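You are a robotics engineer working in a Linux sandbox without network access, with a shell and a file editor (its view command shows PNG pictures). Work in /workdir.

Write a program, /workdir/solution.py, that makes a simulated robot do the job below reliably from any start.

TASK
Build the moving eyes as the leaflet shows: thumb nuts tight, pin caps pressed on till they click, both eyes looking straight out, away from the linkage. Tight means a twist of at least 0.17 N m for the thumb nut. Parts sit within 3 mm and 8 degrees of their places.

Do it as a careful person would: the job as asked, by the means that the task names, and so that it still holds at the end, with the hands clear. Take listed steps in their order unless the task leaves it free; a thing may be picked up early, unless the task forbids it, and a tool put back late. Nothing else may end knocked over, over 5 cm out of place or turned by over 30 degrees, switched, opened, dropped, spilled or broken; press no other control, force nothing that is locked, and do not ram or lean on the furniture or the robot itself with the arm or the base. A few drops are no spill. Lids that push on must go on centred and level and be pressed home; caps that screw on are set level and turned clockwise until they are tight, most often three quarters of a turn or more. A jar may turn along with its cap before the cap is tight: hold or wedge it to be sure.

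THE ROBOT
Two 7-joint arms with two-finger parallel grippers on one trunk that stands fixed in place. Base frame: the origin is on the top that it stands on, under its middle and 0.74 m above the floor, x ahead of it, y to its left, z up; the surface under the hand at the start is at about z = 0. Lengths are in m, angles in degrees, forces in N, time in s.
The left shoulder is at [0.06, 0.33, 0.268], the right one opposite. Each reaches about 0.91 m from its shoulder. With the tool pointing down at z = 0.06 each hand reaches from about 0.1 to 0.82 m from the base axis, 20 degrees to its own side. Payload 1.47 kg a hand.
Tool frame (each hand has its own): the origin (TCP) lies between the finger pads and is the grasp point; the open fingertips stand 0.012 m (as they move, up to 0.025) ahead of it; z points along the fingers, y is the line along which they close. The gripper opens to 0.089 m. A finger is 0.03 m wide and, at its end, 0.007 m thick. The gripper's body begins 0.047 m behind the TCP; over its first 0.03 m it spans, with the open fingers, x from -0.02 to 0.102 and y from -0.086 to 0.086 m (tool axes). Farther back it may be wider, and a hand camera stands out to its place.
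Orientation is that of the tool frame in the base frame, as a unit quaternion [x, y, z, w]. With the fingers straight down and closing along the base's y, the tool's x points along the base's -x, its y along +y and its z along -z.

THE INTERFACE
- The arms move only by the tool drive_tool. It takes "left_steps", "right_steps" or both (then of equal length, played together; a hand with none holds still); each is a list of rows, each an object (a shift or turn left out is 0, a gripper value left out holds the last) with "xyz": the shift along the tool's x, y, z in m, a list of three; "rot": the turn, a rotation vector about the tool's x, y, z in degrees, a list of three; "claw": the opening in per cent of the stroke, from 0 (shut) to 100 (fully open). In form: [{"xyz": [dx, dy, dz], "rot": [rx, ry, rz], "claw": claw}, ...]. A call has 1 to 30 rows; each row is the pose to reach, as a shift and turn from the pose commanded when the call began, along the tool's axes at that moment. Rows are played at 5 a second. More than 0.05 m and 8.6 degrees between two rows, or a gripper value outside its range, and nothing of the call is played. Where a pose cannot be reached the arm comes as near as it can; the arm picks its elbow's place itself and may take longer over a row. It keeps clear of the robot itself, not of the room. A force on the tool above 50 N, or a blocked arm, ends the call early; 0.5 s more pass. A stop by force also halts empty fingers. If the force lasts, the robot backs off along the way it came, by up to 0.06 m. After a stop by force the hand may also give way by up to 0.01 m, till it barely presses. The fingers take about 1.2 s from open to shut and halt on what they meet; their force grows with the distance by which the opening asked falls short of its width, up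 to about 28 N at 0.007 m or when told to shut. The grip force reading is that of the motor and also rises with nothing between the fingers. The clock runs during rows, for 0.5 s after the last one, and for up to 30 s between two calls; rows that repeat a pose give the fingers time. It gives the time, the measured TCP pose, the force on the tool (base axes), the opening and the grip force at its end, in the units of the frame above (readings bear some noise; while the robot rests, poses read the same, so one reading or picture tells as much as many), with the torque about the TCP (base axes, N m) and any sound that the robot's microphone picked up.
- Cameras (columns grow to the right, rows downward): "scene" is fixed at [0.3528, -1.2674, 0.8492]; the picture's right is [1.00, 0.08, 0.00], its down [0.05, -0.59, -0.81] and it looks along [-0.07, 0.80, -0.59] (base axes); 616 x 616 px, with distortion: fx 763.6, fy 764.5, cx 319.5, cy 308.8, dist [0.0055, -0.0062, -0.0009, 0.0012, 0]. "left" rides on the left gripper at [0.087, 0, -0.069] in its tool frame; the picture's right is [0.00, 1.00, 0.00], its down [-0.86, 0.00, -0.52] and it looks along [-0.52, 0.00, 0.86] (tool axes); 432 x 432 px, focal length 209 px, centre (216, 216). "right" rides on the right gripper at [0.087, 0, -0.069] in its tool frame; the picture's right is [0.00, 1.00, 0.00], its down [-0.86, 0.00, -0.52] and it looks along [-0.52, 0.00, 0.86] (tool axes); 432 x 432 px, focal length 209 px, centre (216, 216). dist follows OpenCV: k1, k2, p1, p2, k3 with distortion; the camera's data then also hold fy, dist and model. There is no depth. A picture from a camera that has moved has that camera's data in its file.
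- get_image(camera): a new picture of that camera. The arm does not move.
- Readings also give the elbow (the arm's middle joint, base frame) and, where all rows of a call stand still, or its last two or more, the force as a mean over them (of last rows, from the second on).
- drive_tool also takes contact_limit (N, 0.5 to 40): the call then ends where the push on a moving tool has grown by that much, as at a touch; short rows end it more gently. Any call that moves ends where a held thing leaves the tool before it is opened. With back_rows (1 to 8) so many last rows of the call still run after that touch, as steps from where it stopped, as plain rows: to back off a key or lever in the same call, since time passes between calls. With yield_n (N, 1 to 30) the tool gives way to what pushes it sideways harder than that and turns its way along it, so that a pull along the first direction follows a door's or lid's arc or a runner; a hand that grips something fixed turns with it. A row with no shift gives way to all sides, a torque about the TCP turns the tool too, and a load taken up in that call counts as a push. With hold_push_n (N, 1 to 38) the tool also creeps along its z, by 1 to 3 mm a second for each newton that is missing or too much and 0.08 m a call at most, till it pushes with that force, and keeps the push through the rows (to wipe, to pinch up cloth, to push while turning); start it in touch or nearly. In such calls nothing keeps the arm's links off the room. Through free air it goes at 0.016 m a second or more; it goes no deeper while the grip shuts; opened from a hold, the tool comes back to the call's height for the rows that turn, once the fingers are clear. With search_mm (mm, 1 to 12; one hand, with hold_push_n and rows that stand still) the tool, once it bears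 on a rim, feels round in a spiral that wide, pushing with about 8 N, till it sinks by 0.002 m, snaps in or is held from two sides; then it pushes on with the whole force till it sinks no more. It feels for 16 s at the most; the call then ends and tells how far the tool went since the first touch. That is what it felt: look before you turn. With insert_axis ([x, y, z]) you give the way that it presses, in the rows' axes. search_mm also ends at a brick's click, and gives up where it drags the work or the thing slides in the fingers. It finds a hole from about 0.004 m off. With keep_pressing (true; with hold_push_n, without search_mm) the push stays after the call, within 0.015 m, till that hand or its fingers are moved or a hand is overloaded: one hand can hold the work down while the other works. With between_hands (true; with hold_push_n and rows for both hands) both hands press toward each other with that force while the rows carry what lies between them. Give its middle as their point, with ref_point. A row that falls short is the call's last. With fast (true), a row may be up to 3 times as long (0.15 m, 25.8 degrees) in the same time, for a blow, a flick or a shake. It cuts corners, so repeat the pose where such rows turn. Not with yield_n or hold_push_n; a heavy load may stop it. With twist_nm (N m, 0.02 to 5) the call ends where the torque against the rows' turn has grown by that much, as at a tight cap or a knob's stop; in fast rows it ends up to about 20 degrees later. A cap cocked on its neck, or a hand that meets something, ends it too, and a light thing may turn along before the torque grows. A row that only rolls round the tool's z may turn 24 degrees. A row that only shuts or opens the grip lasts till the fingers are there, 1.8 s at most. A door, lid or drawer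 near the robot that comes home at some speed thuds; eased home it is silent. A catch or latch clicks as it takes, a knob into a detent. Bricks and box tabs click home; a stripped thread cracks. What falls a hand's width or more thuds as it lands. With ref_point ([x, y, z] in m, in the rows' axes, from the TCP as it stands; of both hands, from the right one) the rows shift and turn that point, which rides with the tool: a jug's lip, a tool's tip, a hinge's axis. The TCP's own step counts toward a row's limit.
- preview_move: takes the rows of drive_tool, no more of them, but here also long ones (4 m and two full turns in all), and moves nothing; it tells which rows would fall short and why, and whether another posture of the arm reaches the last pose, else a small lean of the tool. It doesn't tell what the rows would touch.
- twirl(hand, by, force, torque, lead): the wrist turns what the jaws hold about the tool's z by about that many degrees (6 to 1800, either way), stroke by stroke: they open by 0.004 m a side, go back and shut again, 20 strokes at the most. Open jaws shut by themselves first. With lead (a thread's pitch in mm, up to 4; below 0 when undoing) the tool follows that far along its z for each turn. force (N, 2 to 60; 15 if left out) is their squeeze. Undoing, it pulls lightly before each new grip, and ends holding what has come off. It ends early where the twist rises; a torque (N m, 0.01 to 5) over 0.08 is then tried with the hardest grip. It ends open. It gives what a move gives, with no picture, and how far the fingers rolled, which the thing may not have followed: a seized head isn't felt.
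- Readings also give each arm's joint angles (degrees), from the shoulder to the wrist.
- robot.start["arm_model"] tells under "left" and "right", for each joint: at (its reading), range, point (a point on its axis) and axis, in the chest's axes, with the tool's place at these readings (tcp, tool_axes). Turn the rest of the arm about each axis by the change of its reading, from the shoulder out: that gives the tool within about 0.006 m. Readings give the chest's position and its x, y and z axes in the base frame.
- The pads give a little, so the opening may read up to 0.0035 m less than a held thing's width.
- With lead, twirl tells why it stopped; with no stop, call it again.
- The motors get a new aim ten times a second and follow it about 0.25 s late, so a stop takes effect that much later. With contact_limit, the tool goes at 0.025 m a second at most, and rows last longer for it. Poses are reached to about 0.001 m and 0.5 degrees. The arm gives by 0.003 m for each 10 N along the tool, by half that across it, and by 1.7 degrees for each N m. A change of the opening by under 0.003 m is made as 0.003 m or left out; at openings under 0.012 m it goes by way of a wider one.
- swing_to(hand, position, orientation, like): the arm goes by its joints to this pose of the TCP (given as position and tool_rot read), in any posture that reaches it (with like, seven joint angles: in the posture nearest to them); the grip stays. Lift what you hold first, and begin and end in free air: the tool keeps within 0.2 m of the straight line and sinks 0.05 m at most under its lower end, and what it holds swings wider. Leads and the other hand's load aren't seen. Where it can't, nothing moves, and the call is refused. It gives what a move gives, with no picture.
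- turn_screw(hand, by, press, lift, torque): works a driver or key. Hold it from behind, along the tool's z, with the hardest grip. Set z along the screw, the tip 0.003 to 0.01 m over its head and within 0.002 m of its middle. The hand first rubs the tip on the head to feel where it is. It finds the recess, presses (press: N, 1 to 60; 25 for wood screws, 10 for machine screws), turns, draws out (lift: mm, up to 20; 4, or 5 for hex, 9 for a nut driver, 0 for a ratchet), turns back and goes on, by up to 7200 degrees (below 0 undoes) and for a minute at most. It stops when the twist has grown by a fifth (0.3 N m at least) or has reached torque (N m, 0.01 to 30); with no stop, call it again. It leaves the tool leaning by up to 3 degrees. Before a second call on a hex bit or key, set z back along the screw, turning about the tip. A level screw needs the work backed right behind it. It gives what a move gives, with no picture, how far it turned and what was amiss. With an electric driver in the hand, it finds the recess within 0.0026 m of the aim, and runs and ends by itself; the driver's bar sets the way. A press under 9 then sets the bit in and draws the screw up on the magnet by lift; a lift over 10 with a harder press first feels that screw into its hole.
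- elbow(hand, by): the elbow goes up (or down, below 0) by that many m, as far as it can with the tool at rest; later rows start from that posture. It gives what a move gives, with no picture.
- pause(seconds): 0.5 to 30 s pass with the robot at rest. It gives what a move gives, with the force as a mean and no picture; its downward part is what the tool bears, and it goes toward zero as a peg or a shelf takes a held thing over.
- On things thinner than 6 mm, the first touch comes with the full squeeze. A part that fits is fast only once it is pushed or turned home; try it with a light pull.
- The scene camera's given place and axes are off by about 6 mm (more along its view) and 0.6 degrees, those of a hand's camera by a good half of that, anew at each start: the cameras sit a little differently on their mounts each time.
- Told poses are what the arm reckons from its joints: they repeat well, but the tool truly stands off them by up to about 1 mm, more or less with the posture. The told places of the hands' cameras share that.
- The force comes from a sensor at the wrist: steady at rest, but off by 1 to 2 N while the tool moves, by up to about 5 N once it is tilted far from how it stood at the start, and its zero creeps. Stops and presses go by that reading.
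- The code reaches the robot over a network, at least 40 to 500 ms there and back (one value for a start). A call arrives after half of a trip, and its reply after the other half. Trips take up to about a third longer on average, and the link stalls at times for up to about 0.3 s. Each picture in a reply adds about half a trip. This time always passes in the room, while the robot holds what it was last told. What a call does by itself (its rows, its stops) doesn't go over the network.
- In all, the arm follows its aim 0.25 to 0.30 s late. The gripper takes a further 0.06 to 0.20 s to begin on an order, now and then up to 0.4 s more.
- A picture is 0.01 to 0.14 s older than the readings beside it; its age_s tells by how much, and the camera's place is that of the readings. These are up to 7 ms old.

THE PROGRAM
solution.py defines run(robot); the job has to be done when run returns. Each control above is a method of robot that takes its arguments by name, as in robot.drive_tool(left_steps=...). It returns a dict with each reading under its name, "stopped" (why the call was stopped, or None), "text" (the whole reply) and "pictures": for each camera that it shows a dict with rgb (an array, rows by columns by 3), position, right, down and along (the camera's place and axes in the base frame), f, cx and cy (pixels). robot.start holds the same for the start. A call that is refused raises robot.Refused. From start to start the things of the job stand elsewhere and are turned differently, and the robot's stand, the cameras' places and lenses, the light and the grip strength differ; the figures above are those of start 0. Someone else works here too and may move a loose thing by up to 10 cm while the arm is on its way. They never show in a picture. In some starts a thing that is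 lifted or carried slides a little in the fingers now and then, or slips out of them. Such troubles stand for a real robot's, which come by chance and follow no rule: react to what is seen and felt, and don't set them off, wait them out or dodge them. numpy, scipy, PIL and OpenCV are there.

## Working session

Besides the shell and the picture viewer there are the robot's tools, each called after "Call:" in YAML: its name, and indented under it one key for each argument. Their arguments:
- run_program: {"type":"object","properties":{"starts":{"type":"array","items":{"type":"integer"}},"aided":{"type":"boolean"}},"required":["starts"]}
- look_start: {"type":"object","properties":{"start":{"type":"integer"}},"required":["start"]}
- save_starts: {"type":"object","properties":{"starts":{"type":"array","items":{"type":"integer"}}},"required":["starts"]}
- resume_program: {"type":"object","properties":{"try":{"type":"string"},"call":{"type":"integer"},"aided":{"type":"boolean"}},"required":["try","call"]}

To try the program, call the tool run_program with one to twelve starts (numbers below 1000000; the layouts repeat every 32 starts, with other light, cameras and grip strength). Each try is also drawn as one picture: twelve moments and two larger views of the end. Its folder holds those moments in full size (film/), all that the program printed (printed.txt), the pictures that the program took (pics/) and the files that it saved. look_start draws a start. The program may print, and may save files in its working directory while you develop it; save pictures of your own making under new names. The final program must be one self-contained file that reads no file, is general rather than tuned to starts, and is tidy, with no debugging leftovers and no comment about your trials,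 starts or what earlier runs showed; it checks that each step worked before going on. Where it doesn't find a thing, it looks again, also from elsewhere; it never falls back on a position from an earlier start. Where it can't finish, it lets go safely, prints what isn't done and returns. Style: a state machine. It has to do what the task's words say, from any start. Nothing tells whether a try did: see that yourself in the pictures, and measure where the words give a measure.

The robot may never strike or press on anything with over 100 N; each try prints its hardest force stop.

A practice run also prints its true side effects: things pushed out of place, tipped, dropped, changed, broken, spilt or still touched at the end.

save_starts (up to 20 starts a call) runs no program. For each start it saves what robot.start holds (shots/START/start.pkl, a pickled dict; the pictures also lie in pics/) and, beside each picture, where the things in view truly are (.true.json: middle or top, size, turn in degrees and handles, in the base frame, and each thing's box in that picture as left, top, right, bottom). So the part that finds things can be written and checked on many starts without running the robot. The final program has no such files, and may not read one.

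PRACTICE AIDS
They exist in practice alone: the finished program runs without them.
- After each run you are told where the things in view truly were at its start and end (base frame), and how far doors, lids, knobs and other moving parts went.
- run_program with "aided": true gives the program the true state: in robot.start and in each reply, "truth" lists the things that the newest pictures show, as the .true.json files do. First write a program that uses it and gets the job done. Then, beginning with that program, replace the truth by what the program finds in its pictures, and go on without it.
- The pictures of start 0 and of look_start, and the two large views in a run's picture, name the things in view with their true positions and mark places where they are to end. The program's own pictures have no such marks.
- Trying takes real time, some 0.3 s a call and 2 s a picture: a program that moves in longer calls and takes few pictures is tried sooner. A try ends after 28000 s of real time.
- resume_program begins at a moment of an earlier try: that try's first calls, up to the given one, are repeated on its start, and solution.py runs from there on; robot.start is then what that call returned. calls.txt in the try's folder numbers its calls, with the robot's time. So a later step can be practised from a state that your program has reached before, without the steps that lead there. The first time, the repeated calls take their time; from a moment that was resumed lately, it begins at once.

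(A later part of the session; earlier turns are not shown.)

```bash
cd /workdir && cat src/m_job.py
```

```text
# ---------------------------------------------------------------- the job

TIGHT = 0.25            # N m
THREAD_PITCH = 1.0      # mm
MOST_PRESS = 44.0       # N
TRIES_PER_STEP = 20
LOOKS_PER_SEARCH = 14
PROBES = ((0, 0, 0), (0.8, 0, 0), (-0.8, 0, 0), (0, 0.7, 0), (0, -0.7, 0), (0, 0, 1), (0, 0, -1), (1.6, 0, 0), (-1.6, 0, 0),
          (0.8, 0.7, 0), (-0.8, -0.7, 0), (0.8, -0.7, 0), (-0.8, 0.7, 0))      # mm along and across the fingers, degrees
SLIDES = (*itertools.product((0, -3, 3), (0, 3, 6)), (-6, 0), (6, 0))          # mm along the tool's x and z


class GiveUp(Exception):
    """The job cannot be finished."""


State = enum.Enum("State", "ORIENT FIND_PLATE CALIBRATE REVIEW SURVEY CHOOSE SEARCH APPROACH GRASP SET_DOWN CARRY AIM INSERT "
                           "RUN_DOWN RELEASE PRESS VERIFY TIGHTEN RECOVER HUNT RESCUE RESUME INSPECT RETIRE END")


class Job:
    """The state machine: each state is the method of its name and returns the next state."""

    def __init__(self, robot):
        self.rig = Rig(robot)
        self.mover = Mover(self.rig)
        self.bench = self.planner = self.scout = None
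        self.first_views = []
        self.uncalibrated = list(HANDS)
        self.move = self.in_hand = self.missing = None
        self.slack_nuts = [step.name for step in STEPS if step.kind is NUT]
        self.tries = self.looks = self.insertions = self.presses = 0
        self.nut_gap = NUT.proud
        self.doubtful, self.doubts = False, collections.Counter()

    def run(self):
        state = State.ORIENT
        while state is not State.END:
            try:
                state = getattr(self, state.name.lower())()
            except Trouble as trouble:
                print(f"{self.step.name if self.step else 'end'}, {state.name.lower()}: {trouble}")
                if isinstance(trouble, NoWay) and self.planner:
                    self.planner.failures.append((trouble.hand, trouble.goal))
                self.tries += 1
                state = State.RECOVER if self.tries <= TRIES_PER_STEP + 3 else State.RETIRE
            except GiveUp as reason:
                print(f"Giving up: {reason}.")
                state = State.RETIRE
        undone = [step.name for step in STEPS if self.bench is None or step.name not in self.bench.fitted]
        print("Not done: " + ", ".join(undone) + "." if undone else "The moving eyes are built.")

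    # ------------------------------------------------------------ helpers

    @property
    def step(self):
        """The first step of the leaflet that is not done."""
        return next((step for step in STEPS if self.bench is None or step.name not in self.bench.fitted), None)

    @property
    def hand(self):
        return self.move.hand

    @property
    def tool(self):
        return self.rig.tool(self.hand)

    def held(self):
        """The part in the hand as a list of (shape, pose)."""
        return [] if self.in_hand is None else [(self.move.part.kind.shape, self.tool @ self.in_hand)]

    def hold(self, in_hand):
        """Notes the pose of the part in the tool's frame, or None for an empty hand."""
        self.in_hand = in_hand
        points = [] if in_hand is None else carry(in_hand, self.move.part.kind.shape.edges[::6, :3])
        self.mover.loads[self.hand] = np.reshape(points, (-1, 3))

    def travel(self, hand, goal, *onward):
        self.mover.room, self.mover.clutter = self.bench.room, self.bench.clutter()
        self.mover.travel(hand, goal, *onward)

    def reach_for(self, move):
        """Brings the hand before a part, with the fingers open as far as it needs."""
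        if self.rig.width(move.hand) > move.opening + 3 * MM:
            self.rig.grip(move.hand, move.opening)
        self.travel(move.hand, backed(move.pick, APPROACH), move.pick)
        if self.rig.width(move.hand) < move.opening - 1.5 * MM:
            self.rig.grip(move.hand, move.opening)

    def look_round(self, hand):
        """Takes a picture and learns from it what lies on the table."""
        view = self.rig.look(hand)
        if self.bench.plate is not None and hand not in self.uncalibrated and visible_share(view, self.bench.plate, self.bench.room) > 0.6:
            self.bench.follow_plate([view], self.held())
        shown = self.bench.take_in(view, self.held())
        self.scout.note(view)
        if self.missing:
            self.missing.note(view)
        self.mover.room = self.bench.room
        return view, shown

    def look_from(self, hand, T):
        """Looks round from a pose with the fingers wide open; None if the hand does not get there."""
        try:
            self.travel(hand, T)
        except NoWay:
            return None
        if self.rig.width(hand) < 0.8 * STROKE:
            self.rig.grip(hand, STROKE)
        return self.look_round(hand)[0]

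    def look_at(self, point):
        """Views of a point from up to three sides."""
        options, views = self.scout.close_ups(point), []

        def worth(option):
            hand, T, sight, worth = option
            fresh = min((np.linalg.norm(sight - unit(point - view.eye)) for view in views), default=0.0)
            return worth + min(fresh, 0.9) - 0.3 * apart(self.rig.tool(hand), T)[0]

        for _ in range(9):
            if options and len(views) < 3:
                options.sort(key=worth)
                hand, T, *_ = options.pop()
                views += filter(None, [self.look_from(hand, T)])
        return views

    def explore(self, least=0.0):
        """Looks from the most telling station that a hand gets to; None if there is none."""
        while station := self.scout.next_station(least):
            if view := self.look_from(*station):
                return view
        return None

    def lower(self, goal, limit, pace=3 * MM, via=()):
        """Moves gently toward a pose until it is reached or the push has grown by the limit; tells whether it touched."""
        pace = max(pace, apart(self.tool, goal)[0] / 25)
        rows = self.rig.rows(self.hand, [*via, *between([self.tool, *via][-1], goal, pace), goal])
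        if self.rig.drive(self.hand, rows, contact_limit=limit)["stopped"]:
            self.check_held()
            return True
        if apart(self.tool, goal)[0] > 4 * MM:
            raise NoWay(self.hand, goal)
        return False

    def close_in(self, goal):
        """Brings the open fingers gently round a part."""
        if self.lower(goal, 6) and apart(self.tool, goal)[0] > 2.5 * MM:
            self.planner.failures.append((self.hand, goal))
            raise Trouble("the fingers met something on the way down")

    def rise(self, height):
        self.rig.line(self.hand, raised(self.tool, height))

    def back_off(self, distance):
        self.rig.line(self.hand, backed(self.tool, distance), 0.025, rest=0)

    def holding(self):
        return self.in_hand is not None and self.rig.width(self.hand) > self.move.width - SQUEEZE + 3.5 * MM

    def check_held(self):
        if self.in_hand is not None and not self.holding():
            raise Trouble(f"the {self.move.part.kind.name} is no longer in the hand")

    def squeeze(self):
        """Shuts the fingers on the part; opens them again if what they meet has not its width."""
        self.rig.grip(self.hand, self.move.width - SQUEEZE)
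        width = self.rig.width(self.hand)
        if abs(width - self.move.width + MM) > 3.4 * MM:
            self.let_go(self.tool[:3, 3])
            raise Trouble(f"the fingers shut to {width / MM:.1f} mm")

    def let_go(self, point):
        """Opens the fingers. The part counts as missing near a point until it has been seen again."""
        self.hold(None)
        self.missing = Hunt(self.bench, self.move.part.kind, point)
        self.rig.grip(self.hand, max(self.move.width + RELEASE_OPENING, self.rig.width(self.hand) + 4 * MM))

    def seat(self):
        """The place of the part in the hand, in the base frame."""
        return self.bench.plate @ self.bench.seat(self.step) @ turned(z=self.move.seat_turn)

    def seated_tool(self, turn=0.0):
        """The tool's pose with the held part in its place."""
        seat = self.seat()
        return flat(*seat[:3, 3], yaw_of(seat) + turn) @ inverse(self.in_hand)

    # ------------------------------------------------------------ getting to know the bench

    def orient(self):
        """Finds the plane of the leaflets, and with it the wall, from small steps of both cameras."""
        points = np.zeros((0, 3))
        for roll in (0, 70, 70, 70):
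            for hand in HANDS:
                start = self.rig.tool(hand)
                if roll:
                    start = start @ turned(z=-roll * np.sign(self.rig.robot.start[hand + "_joint angles"][6]))
                    start = pose(self.first_views[3 * HANDS.index(hand)].tool[:3, 3], start[:3, :3])
                    self.rig.line(hand, start)
                back = unit((self.rig.arms[hand].shoulder - start[:3, 3]) * [1, 1, 0])
                views = [self.rig.look(hand)]
                for k in (1, 2):
                    self.rig.line(hand, pose(k * (0.022 * back + 0.015 * UP)) @ start)
                    views.append(self.rig.look(hand))
                points = np.vstack([points, corner_points(views)])
                self.first_views += views
            floor, count = leaning_plane(points, np.arange(-200, 20, 0.5), 5 * MM)
            if count >= 25:
                break
        else:
            raise GiveUp("the leaflet is not to be seen")
        self.first_views = self.first_views[2::3]
        self.lay_out(floor, None)
        return State.FIND_PLATE

    def lay_out(self, floor, plate):
        """Starts the picture of the bench afresh from the first views."""
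        tints = {hand: table_tint([view for view in self.first_views if view.hand == hand], floor) for hand in HANDS}
        self.bench = Bench(floor, tints, [np.zeros(3)] + [arm.shoulder for arm in self.rig.arms.values()])
        self.bench.plate, self.mover.room = plate, self.bench.room
        self.planner, self.scout = Planner(self.mover, self.bench), Scout(self.mover, self.bench)

    def find_plate(self):
        """Looks for the plate, in the first pictures and then from elsewhere."""
        views = self.first_views if self.bench.plate is None else []
        looks = itertools.chain(views, (self.explore() for _ in range(LOOKS_PER_SEARCH)))
        found = (find_plate(view, self.bench.room, self.bench.fitted.values()) for view in looks if view)
        self.bench.plate = next((T for T in found if T is not None), None)
        if self.bench.plate is None:
            raise GiveUp("the plate is not to be seen")
        for view in views:
            self.bench.take_in(view)
        return State.CALIBRATE if self.uncalibrated else State.CHOOSE

    def calibrate(self):
        """Learns how a hand's camera sits on its mount by looking at the plate from several sides."""
        hand, centre = self.uncalibrated[0], self.bench.plate[:3, 3]
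        arm, views = self.rig.arms[hand], []
        radius, bearing = arm.polar(centre)
        middle = flat(*arm.shoulder[:2], 0, bearing) @ flat(np.clip(radius, 0.3, 0.62))
        rolls = np.array([45, 135, 225, 315])[::1 if self.rig.joints(hand)[6] > 0 else -1]
        for roll, (ahead, aside, height) in zip(rolls, ((-0.03, 0.07, 0.23), (0.03, 0, 0.14), (-0.03, -0.07, 0.21), (0.03, 0, 0.13))):
            for shift, turn, lift in itertools.product((0, 0.06, 0.12), (0, 25, -25), (0, 0.06)):
                T = middle @ flat(yaw=roll + turn) @ downward(ahead + shift, aside, height + lift)
                if self.planner.comfort(hand, T, STROKE, self.bench.clutter(), 0.03) > 0.3:
                    with contextlib.suppress(NoWay):
                        self.travel(hand, T)
                        views.append(self.look_round(hand)[0])
                        break
        views = [view for view in views if visible_share(view, self.bench.plate, self.bench.room) > 0.5]
        if len(views) >= 2:
            mount, plate, support = calibrate(views, self.bench.plate, self.bench.room)
            if support < 0.7 - 0.05 * self.tries:
                self.tries += 1
                if self.tries > 5:
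                    raise GiveUp("the plate does not look as it should")
                return State.FIND_PLATE
            self.rig.mounts[hand], self.bench.plate = mount, plate
            self.first_views += views
        self.uncalibrated.remove(hand)
        return State.CALIBRATE if self.uncalibrated else State.REVIEW

    def review(self):
        """Goes through the pictures taken so far once more, now that the cameras' mounts are known."""
        for view in self.first_views:
            view.mount = self.rig.mounts[view.hand]
        self.lay_out(foot_line(self.first_views, self.bench.tints, self.bench.floor), self.bench.plate)
        for view in self.first_views:
            self.bench.take_in(view)
            self.scout.note(view)
        return State.SURVEY

    def survey(self):
        """Looks over the table until little of it is unseen."""
        return State.SURVEY if self.explore(least=5.0) else State.CHOOSE

    # ------------------------------------------------------------ fetching a part

    def choose(self):
        """Picks a part, a hand and a grasp for the next step."""
        if self.tries > TRIES_PER_STEP:
            raise GiveUp("too many tries have failed")
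        if self.missing:
            return State.HUNT
        if self.doubtful:
            return State.INSPECT
        if self.step is None:
            return State.RETIRE
        if self.slack_nuts and all(name in self.bench.fitted for name in self.slack_nuts):
            return State.TIGHTEN
        self.move = self.planner.choose(self.step)
        return State.APPROACH if self.move else State.SEARCH

    def search(self):
        """Looks again from elsewhere for a part that is missing or seems out of reach."""
        self.looks += 1
        seen = [part for part in self.bench.loose if part.kind is self.step.kind]
        for part in seen:
            self.scout.doubt(part.pose[:3, 3], 0.08)
        if self.looks == LOOKS_PER_SEARCH // 2 and not seen:
            self.missing = Hunt(self.bench, self.step.kind, self.bench.plate[:3, 3])
        elif self.looks > LOOKS_PER_SEARCH or not self.explore():
            raise GiveUp(f"no {self.step.kind.name} was found within reach")
        return State.CHOOSE

    def sight(self, view, part, least):
        """Measures the part to be taken from near by; returns by what distance and angle it differs from the plan."""
        planned, kind = self.move.part.pose, part.kind
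        T, support = seek(view, kind, part.pose, self.bench.assembly())
        if part not in self.bench.loose or support < least:
            self.bench.loose = [known for known in self.bench.loose if known is not part]
            self.scout.doubt(planned[:3, 3], 0.12)
            raise Trouble(f"the {kind.name} is not where it was")
< truncated lines 316-405 >
...t over its pins and lines it up with them."""
        hover = raised(self.seated_tool(), (self.step.kind.entry + 4) * MM)
        over = raised(hover, self.tool[2, 3] - hover[2, 3])
        self.rig.follow(self.hand, between(self.tool, over, 0.02) + between(over, hover, 0.02))
        self.measure()
        self.rig.line(self.hand, raised(self.seated_tool(), (self.step.kind.entry + 2) * MM))
        return State.INSERT

    def probe(self):
        """Tries a long part lightly at places round the aim until it goes in; returns the pose to go down to, or None.

        A part that touches early has slid down in the fingers, along the line of sight, where the camera tells it least.
        """
        entry = self.step.kind.entry * MM
        for x, y, yaw in PROBES:
            goal = flat(*carry(flat(yaw=yaw_of(self.tool)), (x * MM, y * MM, 0))) @ self.seated_tool(yaw)
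            over, inside = raised(goal, entry + 2 * MM), raised(goal, entry - 3.5 * MM)
            if not self.lower(inside, 3, 0.45 * MM, via=[raised(self.tool, max(0.0, over[2, 3] - self.tool[2, 3])), over]):
                return goal
            early = self.tool[2, 3] - goal[2, 3] - entry
            if early > 1.8 * MM:
                sight = self.in_hand[:3, 3] - self.rig.mounts[self.hand][:3, 3]
                self.hold(pose(sight * early / -(self.tool[2, :3] @ sight)) @ self.in_hand)
                break
        return None

    def insert(self):
        """Lowers the part; where it bears on a rim, feels for the hole."""
        kind = self.step.kind
        goal = raised(self.seated_tool(), kind.proud * MM) if kind.round else self.probe()
        if goal is not None:
            self.lower(raised(goal, -3 * MM), 5, 1.5 * MM)
            if kind is NUT or (kind.round and self.tool[2, 3] - goal[2, 3] > 2 * MM):
                self.rig.drive(self.hand, [{}] * 5, hold_push_n=8 if kind is NUT else 12, search_mm=3, insert_axis=(-self.tool[2, :3]).tolist())
            elif self.tool[2, 3] - goal[2, 3] > 2 * MM:
                self.lower(raised(goal, -3 * MM), 10, MM)
            if self.tool[2, 3] - goal[2, 3] < (0.4 if kind is NUT else 2.2) * MM:
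                self.nut_gap = NUT.proud
                return State.RUN_DOWN if kind is NUT else State.RELEASE
        self.insertions += 1
        self.rise(self.seated_tool()[2, 3] + (kind.entry + 12) * MM - self.tool[2, 3])
        if self.insertions >= 3:
            raise Trouble(f"the {kind.name} does not go down")
        return State.CARRY

    def stroke_length(self):
        return self.planner.stroke(self.hand, self.tool, self.rig.joints(self.hand))[1]

    def stroke(self, degrees):
        """Turns the nut between the fingers by one stroke and rolls the open hand back; tells whether it is tight."""
        start = self.tool
        stopped = self.rig.call("twirl", hand=self.hand, by=degrees, lead=THREAD_PITCH, torque=TIGHT)["stopped"] or ""
        if stopped and "torque asked" not in stopped:
            raise Trouble(f"the nut does not turn as it should: {stopped}")
        back = wrap(yaw_of(self.tool) - yaw_of(start) + 90) - 90
        count = max(1, math.ceil(abs(back) / 22))
        self.rig.drive(self.hand, [{"rot": [0, 0, back * k / count]} for k in range(1, count + 1)])
        return bool(stopped)

    def run_down(self):
        """Turns the nut down until it nearly touches the strap, which would tip under a single tight nut.

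        The gap is reckoned from the turns, as long as the pictures roughly agree.
        """
        self.hold(None)
        self.missing = Hunt(self.bench, NUT, self.tool[:3, 3])
        length = self.stroke_length()
        for _ in range(40):
            degrees = min(length, 360 * (self.nut_gap - 0.4) / THREAD_PITCH)
            if self.nut_gap < 0.7 or self.stroke(degrees):
                return State.RELEASE
            self.nut_gap -= THREAD_PITCH * degrees / 360
            view = self.rig.look(self.hand)
            self.bench.follow_plate([view])
            T, support = fit([view], NUT.shape, raised(self.seat(), self.nut_gap * MM), spread(0.5, 0.5, 3, 0.3, 0.3, 0.01))
            if support < 0.3:
                raise Trouble("the nut is not on its stud")
            seen = (T[2, 3] - self.seat()[2, 3]) / MM
            self.nut_gap = np.clip(self.nut_gap, seen - 2.2, seen + 1.2)
        raise Trouble("the nut does not go down its stud")

    def release(self):
        """Opens the fingers and lifts them off the part."""
        kind = self.step.kind
        self.let_go(self.tool[:3, 3])
        self.rise(0.016 if kind is CAP else 0.05)
        return State.PRESS if kind is CAP else State.VERIFY

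    def press(self):
        """Presses the cap with the shut fingertips, keeping them over the pin, until it clicks."""
        if self.rig.clicks:
            self.rise(0.04)
            return State.VERIFY
        if self.move.lean or self.presses:
            self.go_over(self.step)
        top, lean = raised(self.seat(), CAP.height)[:3, 3], self.move.lean
        goal = downward(*top, yaw_of(self.tool) + 180) @ turned(y=lean) @ flat(0.014 * np.sign(lean), 0, -finger_reach(0))
        self.rig.line(self.hand, raised(goal, 0.012))
        self.rig.grip(self.hand, 0.0)
        idle = self.rig.force(self.hand)
        self.lower(raised(goal, -2 * MM), 4)
        anchor, pushed = self.tool[:3, 3], np.zeros(3)
        while not self.rig.clicks and (self.rig.force(self.hand) - idle)[2] < MOST_PRESS - 5 and pushed[2] > -0.026:
            step = (anchor - self.tool[:3, 3]) * [1, 1, 0] - 1.5 * MM * UP
            pushed += step
            if self.rig.drive(self.hand, [{"xyz": (step @ self.tool[:3, :3]).tolist()}])["stopped"]:
                break
        depth = self.tool[2, 3] - goal[2, 3]
        self.rig.drive(self.hand, [{"xyz": (k * -pushed / 3 @ self.tool[:3, :3]).tolist()} for k in (1, 2, 3)])
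        self.rise(0.04)
        self.presses += 1
        if self.rig.clicks or (self.presses > 2 and abs(depth) < 1.5 * MM):
            return State.VERIFY
        self.planner.failures.append((self.hand, self.move.pick))
        if abs(depth) > 4 * MM or self.presses > 2:
            raise Trouble("the cap did not click")
        return State.PRESS

    def verify(self):
        """Looks whether the part sits in its place."""
        step, view = self.step, self.rig.look(self.hand)
        if not self.bench.follow_plate([view]):
            raise Trouble("the plate is not where it was")
        T = self.bench.seen_in_place(step, [view], 0.3 if step.kind is CAP else 0.48)
        if T is None:
            raise Trouble(f"the {step.kind.name} is not seen in its place")
        return self.accept(T)

    def accept(self, T):
        """Enters the part of the step as fitted, at the pose at which it was seen."""
        step, T = self.step, inverse(self.bench.plate) @ T
        self.bench.fitted[step.name] = Part(step.kind, flat(*T[:2, 3], step.z * MM, yaw_of(T)))
        self.missing, self.tries, self.looks = None, 0, 0
        self.doubtful |= self.step is None
        self.planner.failures.clear()
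        print(f"The {step.name} is in its place.")
        return State.CHOOSE

    def go_over(self, step):
        """Brings an open hand over a nut or cap that is on its pin; returns the tool's pose for gripping it in its place."""
        part = Part(step.kind, self.bench.plate @ self.bench.seat(step))
        moves = []
        for leans in LEANS[:2]:
            for move in itertools.starmap(Move, itertools.product([0.0], [part], HANDS, [0], range(0, 360, 30), leans)):
                way = np.dot(apart(self.rig.tool(move.hand), move.pick), (0.3, 0.001))
                moves.append(dataclasses.replace(move, score=self.planner.at_seat(move, part.pose) * (1 - way)))
            self.move = max(moves, key=lambda move: move.score)
            if self.move.score > 0.02:
                break
        self.travel(self.hand, raised(self.move.pick, 0.035), *self.planner.work(self.hand, self.move.pick, step.kind))
        self.rig.grip(self.hand, self.move.opening)
        if not self.bench.follow_plate([self.rig.look(self.hand)]):
            raise Trouble("the plate is not to be seen")
        goal = self.bench.plate @ self.bench.seat(step) @ self.move.grasp
        if apart(goal, self.move.pick)[0] > 0.01:
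            raise Trouble("the plate is not where it was")
        return goal

    def tighten(self):
        """Takes hold of a nut that has been run down and turns it until it is tight."""
        name = self.slack_nuts[-1]
        goal = self.go_over(next(step for step in STEPS if step.name == name))
        self.rig.line(self.hand, raised(goal, 0.02))
        self.close_in(raised(goal, 0.5 * MM))
        length = self.stroke_length()
        if not any(self.stroke(length) for _ in range(1800 // length)):
            raise Trouble(f"the {name} does not get tight")
        self.rise(0.035)
        self.slack_nuts.remove(name)
        print(f"The {name} is tight.")
        return State.CHOOSE

    # ------------------------------------------------------------ troubles and the end

    def recover(self):
        """Gets the hand clear after a trouble and takes stock."""
        if self.bench is None:
            raise GiveUp("the arms do not move")
        if self.uncalibrated:
            return State.FIND_PLATE if self.bench.plate is None else State.CALIBRATE
        if self.move is None:
            return State.CHOOSE
        self.doubtful |= bool(self.bench.fitted) and (self.in_hand is not None or self.missing is not None)
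        if self.holding():
            with contextlib.suppress(NoWay):
                self.rise(max(0.0, self.bench.top() + 0.016 - (self.tool @ self.in_hand)[2, 3]))
            spots = [*self.planner.free_spots([self.hand], self.tool[:3, 3]), self.move.part.pose[:3, 3]]
            moves = [self.planner.set_down(dataclasses.replace(self.move, score=1.0), spot, yaw)
                     for spot in spots for yaw in range(0, 360, 45)]
            self.move = max(moves, key=lambda move: move.score)
            if self.move.score <= 0:
                raise GiveUp("there is no free spot on the table")
            return State.SET_DOWN
        if self.in_hand is not None:
            self.let_go(self.tool[:3, 3])
            self.scout.doubt(self.tool[:3, 3], 0.15)
        if self.tool[2, 3] < 0.11:
            with contextlib.suppress(NoWay):
                self.back_off(min(0.13 - self.tool[2, 3], APPROACH))
        self.look_round(self.hand)
        return State.CHOOSE

    def hunt(self):
        """Examines one place after another for a missing part, and looks farther afield when none is left."""
        hunt, seat = self.missing, self.bench.plate @ self.bench.seat(self.step)
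        point = hunt.next_place()
        if point is not None and len(views := self.look_at(point)) > 1:
            hunt.examine(views, point)
            if np.linalg.norm(seat[:2, 3] - point[:2]) < 0.06:
                T = self.bench.seen_in_place(self.step, views, 0.52, hunt.kind.proud)
                hunt.found = hunt.found if T is None else Part(hunt.kind, T, 1.0)
        if not hunt.sure():
            if hunt.hopeless() or (point is None and not self.explore()):
                self.missing = None
            return State.CHOOSE
        part, seat = hunt.found, self.bench.plate @ self.bench.seat(self.step)
        self.bench.clear(part)
        if tilt_of(part.pose) < 10 and abs(part.pose[2, 3]) < 4 * MM:
            self.bench.note(Part(part.kind, flat(*part.pose[:2, 3], 0, yaw_of(part.pose)), part.merit, 0.25))
            self.missing = None
            return State.CHOOSE
        if apart(part.pose, seat)[0] > (part.kind.proud + 2) * MM or max(tilt_of(part.pose), abs(part.kind.askew(part.pose, seat))) > 6:
            return State.RESCUE
        return State.RESUME if part.kind.proud else self.accept(part.pose)

    def rescue(self):
        """Takes a part that has fallen over or onto the plate, to stand it up on the table."""
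        part = self.missing.found
        self.missing = Hunt(self.bench, part.kind, part.pose[:3, 3])
        move = plan_rescue(self.planner, part)
        if move is None:
            self.tries += 4
            raise Trouble(f"the fallen {part.kind.name} cannot be taken hold of")
        self.move = move
        self.reach_for(move)
        self.rig.line(self.hand, backed(move.pick, 0.04))
        self.close_in(move.pick)
        self.squeeze()
        self.hold(inverse(self.tool) @ part.pose)
        if self.lower(raised(backed(self.tool, 0.01), 0.03), 12, 2 * MM):
            self.let_go(part.pose[:3, 3])
            self.planner.failures.append((self.hand, move.pick))
            raise Trouble(f"the fallen {part.kind.name} is caught")
        return State.SET_DOWN

    def resume(self):
        """Goes back to a nut or cap that is on its pin but may not be home."""
        height = self.missing.found.pose[2, 3] - self.step.z * MM
        self.missing = Hunt(self.bench, self.step.kind, self.missing.found.pose[:3, 3])
        if self.step.kind is CAP:
            self.presses, self.rig.clicks = max(self.presses, 1), 0
            return State.PRESS
        goal = self.go_over(self.step)
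        self.nut_gap = np.clip(self.nut_gap, height / MM - 1.5, height / MM + 1.2)
        self.rig.line(self.hand, raised(goal, 0.02))
        self.close_in(raised(goal, max(height, 0.5 * MM)))
        return State.RUN_DOWN

    def inspect(self):
        """Looks the assembly over from several sides; a part that is not in its place counts as missing."""
        centre = self.bench.plate[:3, 3]
        views = self.look_at(centre + UP * 0.03)
        if not views or not self.bench.follow_plate(views):
            self.scout.doubt(centre, 0.2)
            self.tries += 3
            return State.FIND_PLATE
        self.doubtful = False
        for step in self.bench.uncovered():
            if self.doubts[step] < 2 and self.bench.seen_in_place(step, views, 0.4) is None:
                print(f"The {step.name} is no longer seen in its place.")
                self.doubts[step] += 1
                self.missing = Hunt(self.bench, step.kind, (self.bench.plate @ self.bench.fitted.pop(step.name).pose)[:3, 3])
                self.doubtful = True
                break
        return State.CHOOSE

    def retire(self):
        """Lets go of what is still held, on whatever lies under it, and lifts the hands clear of the work."""
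        if self.in_hand is not None:
            with contextlib.suppress(Trouble):
                self.lower(raised(self.tool, -self.tool[2, 3]), 4)
            with contextlib.suppress(Trouble):
                self.let_go(self.tool[:3, 3])
                self.back_off(APPROACH)
        for hand in HANDS if self.bench else ():
            with contextlib.suppress(Trouble):
                self.mover.park(hand)
        return State.END


def run(robot):
    Job(robot).run()
```

```bash
cd /workdir && sed -n 305,410p src/m_job.py
```

```text
            raise GiveUp(f"no {self.step.kind.name} was found within reach")
        return State.CHOOSE

    def sight(self, view, part, least):
        """Measures the part to be taken from near by; returns by what distance and angle it differs from the plan."""
        planned, kind = self.move.part.pose, part.kind
        T, support = seek(view, kind, part.pose, self.bench.assembly())
        if part not in self.bench.loose or support < least:
            self.bench.loose = [known for known in self.bench.loose if known is not part]
            self.scout.doubt(planned[:3, 3], 0.12)
            raise Trouble(f"the {kind.name} is not where it was")
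        if kind in (NUT, CAP):
            guess, _ = sweep([view], kind.shape, kind.upended(T), 6 * MM, MM)
            upended = Part(kind, *fit([view], kind.shape, guess, spread(2, 2, 0.01, 0.01, 0.01, 0.01), self.bench.assembly()))
            if upended.merit > support + 0.03:
                self.bench.loose.remove(part)
                self.missing = Hunt(self.bench, kind, T[:3, 3], upended)
                raise Trouble(f"the {kind.name} stands on its head")
        part.pose = flat(*T[:3, 3], yaw_of(planned) + kind.askew(T, planned))
        self.move.part = part
        return apart(part.pose, planned)

    def approach(self):
        """Goes over the part and makes sure that it still lies there."""
        move, part, kind = self.move, self.move.part, self.move.part.kind
        self.reach_for(move)
        view, shown = self.look_round(self.hand)
        seen = next((seen for seen in shown if seen.kind is kind and apart(seen.pose, part.pose)[0] < 0.02), part)
        distance, angle = self.sight(view, seen, 0.5)
        if distance > 0.012 or angle > 12 or self.planner.at_table(move) < min(0.3, 0.5 * move.score):
            self.tries += 0.5
            return State.CHOOSE
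        return State.GRASP

    def grasp(self):
        """Goes down around the part, shuts the fingers and lifts it."""
        move, kind = self.move, self.move.part.kind
        self.rig.line(self.hand, backed(move.pick, (kind.height + 0.012) / -move.pick[2, 2]))
        self.close_in(move.pick)
        if self.sight(self.rig.look(self.hand), move.part, 0.4)[0] > 2.5 * MM:
            self.close_in(move.pick)
        self.bench.loose.remove(move.part)
        self.squeeze()
        in_hand = inverse(self.tool) @ move.part.pose @ flat(move.hold * MM) @ turned(z=move.skew) @ flat(-move.hold * MM)
        if not kind.round:
            in_hand[:3, :3] = inverse(move.grasp)[:3, :3]
        in_hand[1, 3] = 0.0
        self.hold(in_hand)
        self.insertions = self.presses = self.rig.clicks = 0
        self.back_off(APPROACH)
        return State.CARRY if move.spot is None else State.SET_DOWN

    def set_down(self):
        """Leaves the part on a free spot of the table."""
        move, goal = self.move, self.move.spot @ inverse(self.in_hand)
        self.travel(self.hand, raised(goal, 0.04), goal)
        self.lower(raised(goal, -2 * MM), 4, 2 * MM)
        self.let_go(move.spot[:3, 3])
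        if isinstance(move, Move):
            self.missing = None
            self.bench.note(Part(move.part.kind, move.spot, 0.6, 0.3))
        clear = backed(self.tool, 0.025)
        self.rig.follow(self.hand, [clear, *between(clear, raised(clear, 0.05))])
        self.look_round(self.hand)
        self.tries += 1
        return State.CHOOSE

    # ------------------------------------------------------------ fitting it

    def measure(self):
        """Takes a picture and measures the held part, the plate and the parts that bear the place."""
        self.check_held()
        view, kind = self.rig.look(self.hand), self.move.part.kind
        guess, spin = self.tool @ self.in_hand, 0.01 if kind.like is ANY_TURN else 2 if kind.round else 0.6
        fits = [fit([view], kind.shape, guess, spread(1.2, 0.6, 0.5, 0.3, 0.3, spin), frame=self.tool)]
        for x, z in SLIDES:
            slid = self.tool @ flat(x * MM, 0, z * MM) @ self.in_hand
            T, support = fit([view], kind.shape, slid, spread(2, 0.6, 2, 0.3, 3, spin), frame=self.tool)
            if T[2, 3] < guess[2, 3] + 1.5 * MM:
                fits.append((T, support / (1.12 if self.insertions else 1.4)))
        T, support = max(fits, key=lambda result: result[1])
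        if support > 0.3:
            self.hold(inverse(self.tool) @ T)
        if not self.bench.follow_plate([view], self.held()):
            raise Trouble("the plate is not where it was")
        for name in {name for name, _, _ in self.step.points} - {"plate"}:
            self.bench.follow_part(name, [view], self.held())

    def carry(self):
        """Takes the part over the plate, a little aside so that the camera sees its place."""
        goal = self.seated_tool()
        lift = max(self.bench.top() + 0.016 - self.seat()[2, 3], (self.step.kind.entry + 16) * MM)
        beside = [raised(goal, lift) @ flat(y=side * 0.026) for side in (1, -1, 0)]
        comforts = [self.planner.comfort(self.hand, T, self.rig.width(self.hand), [], 1.0e-3) for T in beside]
        self.travel(self.hand, beside[int(np.argmax(np.minimum(comforts, [0.5, 0.5, 0.1])))],
                    *self.planner.work(self.hand, goal, self.step.kind))
        self.measure()
        return State.CARRY if apart(self.seated_tool(), goal)[0] > 0.015 else State.AIM

    def aim(self):
        """Brings the part just over its pins and lines it up with them."""
        hover = raised(self.seated_tool(), (self.step.kind.entry + 4) * MM)
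        over = raised(hover, self.tool[2, 3] - hover[2, 3])
        self.rig.follow(self.hand, between(self.tool, over, 0.02) + between(over, hover, 0.02))
        self.measure()
        self.rig.line(self.hand, raised(self.seated_tool(), (self.step.kind.entry + 2) * MM))
```

```bash
cd /workdir && cat src/h_motion.py src/la_rescue.py
```

```text
# ---------------------------------------------------------------- free-air motion

PARKED = np.array([95.0, -25, 0, 70, 0, 135, 90])       # folded high, with the shoulder's bulge toward the back
LAST_JOINT_ROOM = 12
VIA_HEIGHTS = (0.0, 0.1, 0.13, 0.17, 0.24, 0.33)


def gap_to(points, things):
    """The least gap between points and some (shape, pose)s, up to 5 cm."""
    gap = 0.05
    low, high = points.min(0) - gap, points.max(0) + gap
    for shape, place in things:
        corners = carry(place, shape.corners)
        if (corners.max(0) > low).all() and (corners.min(0) < high).all():
            near = points[points[:, 2] < corners[:, 2].max() + gap]
            gap = min(gap, shape.distance(carry(inverse(place), near)).min(initial=1.0))
    return gap


def hand_gap(T, width, things):
    return gap_to(carry(T, hand_points(round(width / MM))), things)


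def arm_gaps(spheres, rival, room):
    """How far an arm keeps from itself and a rival set of spheres, and how far its limbs keep from the room."""
    limbs = links(spheres, 2, 6)
    return (min(gap_between(links(spheres, last=2), links(spheres, first=6)), gap_between(spheres, rival)),
            min((shape.distance(carry(inverse(place), limbs[:, :3])) - limbs[:, 3]).min() for shape, place in room))


class Passage:
    """Judges an arm's postures on the way between two; near an end that is tight itself, it may pass as tightly."""
    MARGINS = np.array([8, 20, 30, 22, 15, 30]) * MM

    def __init__(self, mover, hand, ends):
        self.arm, self.room, self.clutter = mover.rig.arms[hand], mover.room, mover.clutter
        self.points = np.vstack([hand_points(round(mover.rig.width(hand) / MM)), mover.loads[hand]])
        self.rival = np.vstack([POLE, mover.rig.spheres(other(hand))])
        self.ends = np.array([self.arm.chain(joints)[0][:3, 3] for joints in ends])
        gaps = np.array([self.gaps(joints) for joints in ends])
        self.least = gaps - 0.3 * abs(gaps) - MM

    def gaps(self, joints):
        """What is left to the joints' limits (a millimetre for each degree), for the arm, and for the hand with its load."""
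        points = carry(self.arm.chain(joints)[0], self.points)
        return np.array([min(self.arm.slack(joints), self.arm.roll_left(joints)) * MM,
                         *arm_gaps(self.arm.spheres(joints), self.rival, self.room),
                         gap_to(points, self.room), gap_to(points, self.clutter), points[:, 2].min()])

    def admits(self, joints):
        away = np.linalg.norm(self.ends - self.arm.chain(joints)[0][:3, 3], axis=1)
        return (self.gaps(joints) >= np.minimum(self.MARGINS, (self.least + 0.03 * away[:, None]).min(0))).all()

    def along(self, joints, poses):
        """The postures from this one along some poses, as far as they are admitted."""
        course = [joints]
        for T in poses:
            joints = self.arm.track(joints, T)
            if joints is None or not self.admits(joints):
                break
            course.append(joints)
        return course

    def through(self, stations):
        """Whether the arm can swing from each of these postures to the next."""
        for a, b in zip(stations, stations[1:]):
            count = math.ceil(max(abs(b - a)[:4].sum() / 4, abs(b - a)[4:].sum() / 12))
            order = sorted(range(1, count + 1), key=lambda k: -(k & -k))
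            if not all(self.admits(a + (b - a) * k / count) for k in order):
                return False
        return True

    def detour(self, start, target):
        """Postures that lead round what is in the way, found by growing branches from both ends; None if they do not meet."""
        random, trees = np.random.default_rng(0), ([[start]], [[target]])
        low, high = np.minimum(start, target) - 45, np.maximum(start, target) + 45
        for side in (0, 1) * 250:
            aim = random.uniform(low, high)
            branch = min(trees[side], key=lambda branch: abs(branch[-1] - aim).sum())
            tip = branch[-1] + (aim - branch[-1]) * random.uniform(8, 30) / abs(aim - branch[-1]).max()
            if self.through([branch[-1], tip]):
                trees[side].append([*branch, tip])
                facing = min(trees[1 - side], key=lambda branch: abs(branch[-1] - tip).sum())
                if self.through([tip, facing[-1]]):
                    return self.shortened([*branch, tip, *facing[::-1]][::1 - 2 * side])
        return None

    def shortened(self, way):
        """The way without the postures that can be skipped."""
        skip = next((k for k in range(len(way) - 1, 1, -1) if self.through([way[0], way[k]])), 1)
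        return [way[0], *self.shortened(way[skip:])] if len(way) > 2 else way


class Mover:
    """Plans and drives ways that keep a hand, its load and its arm off what stands around. The idle arm is parked."""

    def __init__(self, rig):
        self.rig = rig
        self.room = []
        self.clutter = []
        self.loads = {hand: np.zeros((0, 3)) for hand in HANDS}
        self.rivals = {hand: np.vstack([POLE, rig.arms[other(hand)].spheres(PARKED)]) for hand in HANDS}

    def ease_from(self, hand, joints, poses):
        """How easily an arm goes from a posture through some poses: from 1 down to 0, and 0 where it cannot."""
        arm, least = self.rig.arms[hand], 1.0
        for T in poses:
            joints = None if joints is None or least <= 0 else arm.track(joints, T, steps=15)
            if joints is None:
                return 0.0
            robot, room = arm_gaps(arm.spheres(joints), self.rivals[hand], self.room)
            least = min(least, arm.slack(joints) / 20, (arm.roll_left(joints) - LAST_JOINT_ROOM) / 25,
                        (robot - 3 * MM) / 0.035, (room - 8 * MM) / 0.035)
        return max(least, 0.0)

    def posture(self, hand, *poses):
        """How easily an arm goes through some poses, and in which posture it begins."""
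        arm, best = self.rig.arms[hand], (0.0, None)
        for wrist in (0, *TURNED_WRISTS * (arm.polar(poses[-1][:3, 3])[0] < 0.3)):
            worth = 0.25 if wrist else 1.0
            if best[0] < worth:
                joints = arm.solve(poses[0], wrist)
                best = max(best, (worth * self.ease_from(hand, joints, poses), joints), key=lambda option: option[0])
        return best

    def ease(self, hand, *poses):
        return self.posture(hand, *poses)[0]

    def ways(self, arm, passage, start, target):
        """Yields the postures to swing through, from one over the start to one over the target; low and direct ways first."""
        columns = []
        for joints in (start, target):
            T = arm.chain(joints)[0]
            columns.append(passage.along(joints, [raised(T, lift) for lift in np.arange(0.02, 0.345 - T[2, 3], 0.02)]))
        for height in VIA_HEIGHTS:
            ends = [next((joints for joints in column if arm.chain(joints)[0][2, 3] > height - 0.01), column[-1]) for column in columns]
            turns = np.array([(arm.bearing(arm.chain(joints)[0]), joints[6]) for joints in ends])
            yield ends
            stations = [arm.upright(radius, height) for radius in (0.42, 0.3, 0.52) if height] + [PARKED] * (height == VIA_HEIGHTS[-1])
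            for station, stops in itertools.product(stations, ([turns.mean(0)], turns[:1], turns[1:], turns)):
                yield [ends[0], *(np.r_[bearing, station[1:6], roll] for bearing, roll in stops), ends[1]]

    def swing(self, hand, target):
        """Lifts the hand as far as is needed and swings it to a posture, or over it; tells whether there is a way."""
        arm, tool = self.rig.arms[hand], self.rig.tool(hand)
        start = self.present(hand)
        passage = Passage(self, hand, (start, target))
        way = next(filter(passage.through, self.ways(arm, passage, start, target)), None) or passage.detour(start, target)
        if way is None:
            return False
        if way[0] is not start:
            self.rig.line(hand, raised(tool, arm.chain(way[0])[0][2, 3] - tool[2, 3]), rest=0)
        for joints in way[1:]:
            self.rig.swing(hand, joints)
        return True

    def present(self, hand):
        """The arm's posture, made to agree with the told pose of its tool."""
        joints = self.rig.arms[hand].track(self.rig.joints(hand), self.rig.tool(hand))
        return self.rig.joints(hand) if joints is None else joints

    def parked(self, hand):
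        return abs(self.rig.joints(hand) - PARKED).max() < 15

    def park(self, hand):
        if not self.parked(hand):
            self.swing(hand, PARKED)

    def is_near(self, hand, poses, target, ease):
        """Whether a straight move brings the arm to the first of some poses in a posture that is about as good as the target."""
        distance, angle = apart(self.rig.tool(hand), poses[0])
        if distance > 0.15 or angle > 100:
            return False
        start, line = self.present(hand), between(self.rig.tool(hand), poses[0])
        course = Passage(self, hand, (start, target)).along(start, line)
        return len(course) > len(line) and abs(course[-1] - target)[:6].max() < 25 and self.ease_from(hand, course[-1], poses) > 0.7 * ease

    def travel(self, hand, goal, *onward):
        """Takes the hand through free air to a pose from which it can go onward."""
        ease, target = self.posture(hand, goal, *onward)
        with contextlib.suppress(NoWay):
            if ease:
                self.park(other(hand))
            if ease and (self.is_near(hand, [goal, *onward], target, ease) or self.swing(hand, target)):
                line = between(self.rig.tool(hand), goal)
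                if self.rig.in_reach(hand, [*line, *onward]):
                    self.rig.follow(hand, line)
                    return
        raise NoWay(hand, [goal, *onward][:2][-1])


# ---------------------------------------------------------------- standing a fallen part up

@dataclasses.dataclass(eq=False)
class Rescue:
    """How a part that lies anyhow is taken, and in which pose it is let go."""
    score: float
    part: Part
    pick: np.ndarray
    width: float
    rest: np.ndarray        # its pose over the spot as it is let go
    hand: str = None
    spot: np.ndarray = None

    @property
    def grasp(self):
        return inverse(self.part.pose) @ self.pick

    @property
    def opening(self):
        return self.width + RELEASE_OPENING


def pinches(part):
    """Yields the nearly level lines along which a part can be pinched, with its width there and the points that bear."""
    kind, up = part.kind, part.pose[2, :3]
    body = np.vstack([solid.corners for solid in kind.shape.solids[:2 if kind is MOTOR else 1]])
    low, high = body.min(0), body.max(0)
    ticks = [np.linspace(a + MM, b - MM, round((b - a) / (2 * MM))) for a, b in zip(low, high)]
    options = [(axis, high[k] - low[k], itertools.product(*ticks[:k], [(low[k] + high[k]) / 2], *ticks[k + 1:]))
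               for k, axis in enumerate(np.eye(3))]
    if kind.round:
        waist = [kind.shape.solids[0].centre] if kind is EYE else [UP * z for z in ticks[2]]
        angles = math.atan2(up[0], -up[1]) + np.radians(np.arange(0, 180, 20))
        options = [(np.array([math.cos(a), math.sin(a), 0]), kind.width * MM, waist) for a in angles] + options[2:] * (kind is SPACER)
    for axis, width, points in options:
        if abs(axis @ up) < (0.3 if kind.round else 0.6) and width < STROKE - RELEASE_OPENING:
            yield part.pose[:3, :3] @ axis, width, carry(part.pose, list(points))


def clutches(line, width, points, hand, floor):
    """Yields tool poses that shut along a line on these points and keep the hand over a level, each with how firm it holds."""
    reach, anchors = finger_reach(width), []
    for point in sorted(points, key=lambda point: np.linalg.norm(point - points.mean(0))):
        if all(np.linalg.norm(point - anchor) > 0.3 * np.ptp(points, axis=0).max() for anchor in anchors):
            anchors.append(point)
    down = unit(line * line[2] - UP)
    for y, lean, anchor, aside, depth in itertools.product((line, -line), (-42, *range(-30, 71, 10)), anchors, (-12, -7, 0, 7, 12), (2, 5, 9)):
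        T = pose(anchor, np.c_[np.cross(y, down), y, down]) @ turned(y=lean) @ flat(aside * MM, 0, depth * MM - reach)
        T = raised(T, max(0.0, floor + 1.5 * MM - carry(T, hand)[:, 2].min()))
        x, _, z = carry(inverse(T), points).T
        inside = np.sort(np.minimum(0.015 - abs(x), reach - z))[-3:]
        yield T, np.clip(inside.mean() / (4 * MM), 0, 1) ** 0.5 * (1 - abs(x.mean()) / 0.2)


def landings(part, line):
    """Turns that bring a part toward upright before it is let go, and for each what it is worth once the part has settled."""
    corners = carry(pose(axes=part.pose[:3, :3]), part.kind.shape.corners - part.kind.middle)
    aside = unit(np.cross(line, UP))
    axes = [unit(np.cross(part.pose[:3, 2], UP) + 1e-6 * line)] if tilt_of(part.pose) < 160 else [line, -line, aside, -aside]
    turns, worths = [], []
    for axis in axes:
        angles = tilt_of(part.pose) % 3 + np.arange(-30, 151, 3)
        R = Rotation.from_rotvec(np.outer(angles, axis), degrees=True).as_matrix()
        heights = np.pad(-(R[:, 2] @ corners.T).min(1), 1, constant_values=1.0)
        rests = np.arange(len(angles))
        for _ in angles:
            rests += np.argmin([heights[rests + 1], heights[rests], heights[rests + 2]], axis=0).choose([0, -1, 1])
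        tilts = np.degrees(np.arccos(np.clip(R[rests, 2] @ part.pose[:3, 2], -1, 1)))
        gained = tilt_of(part.pose) - tilts
        worth = np.where(tilts < 10, 1.0, np.where(gained > 40, 0.02 if part.kind is EYE else 0.5, 0.02 * (gained > -10)))
        turns.append(R)
        worth = np.mean([ndimage.minimum_filter1d(worth, size) for size in (3, 5, 7, 9)], axis=0)
        worths.append(worth * np.clip(1 - abs(angles - angles[rests]) / 80, 0, 1))
    turns = np.vstack(turns)
    return turns, np.concatenate(worths), (turns[:, 2] @ corners.T).min(1)


def rescues(part):
    """The ways to take a part and let it go low over the table, judged by the hand's own shape alone; the best first."""
    middle, options = carry(part.pose, part.kind.middle), []
    for line, width, points in pinches(part):
        hand = hand_points(round((width + RELEASE_OPENING) / MM))
        hand = hand[ConvexHull(hand).vertices]
        turns, worths, feet = landings(part, line)
        for T, firmness in clutches(line, width, points, hand, max(0.0, carry(part.pose, part.kind.shape.corners)[:, 2].min())):
            if firmness > 0.6:
                falls = np.maximum(feet - (turns[:, 2] @ (carry(T, hand) - middle).T).min(1) + 1.5 * MM, 0)
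                leans = np.degrees(np.arccos(np.clip(-turns[:, 2] @ T[:3, 2], -1, 1)))
                scores = worths * np.exp(-falls / 0.014) * (falls < 0.025) * (leans < 75) * (1 - leans / 200)
                k = scores.argmax()
                rest = pose(UP * (falls[k] - feet[k]), turns[k] @ part.pose[:3, :3]) @ pose(-part.kind.middle)
                options.append(Rescue(scores[k] * firmness * (1 - (180 - tilt_of(T)) / 200), part, T, width, rest))
    return sorted((option for option in options if option.score > 0.01), key=lambda option: -option.score)


def plan_rescue(planner, part):
    """The best rescue that an arm can make among the things that stand around, or None."""
    bench, best = planner.bench, None
    things = bench.around(but=part) + bench.assembly()
    spots = {hand: planner.free_spots([hand], part.pose[:3, 3])[:4] for hand in HANDS}
    for option in rescues(part)[:2500]:
        if best and option.score < 1.2 * best.score:
            break
        room = (finger_gap(option.pick, option.opening, things + [(part.kind.shape, part.pose)]) - 0.5 * MM) / (2 * MM)
        if option.score * min(room, 1.0) <= (1.1 * best.score if best else 0.0):
            continue
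        for hand in HANDS:
            comfort = planner.comfort(hand, option.pick, option.opening, [], MM, backed(option.pick, APPROACH))
            move = dataclasses.replace(option, hand=hand, score=min(room, comfort))
            for spot, yaw in itertools.product(spots[hand], range(0, 360, 45)):
                if option.score * math.sqrt(move.score) <= (1.1 * best.score if best else 0.0):
                    break
                found = planner.set_down(move, spot, yaw)
                found.score = option.score * math.sqrt(max(found.score, 0.0))
                if found.score > (best.score if best else 0.0):
                    best = found
    return best
```

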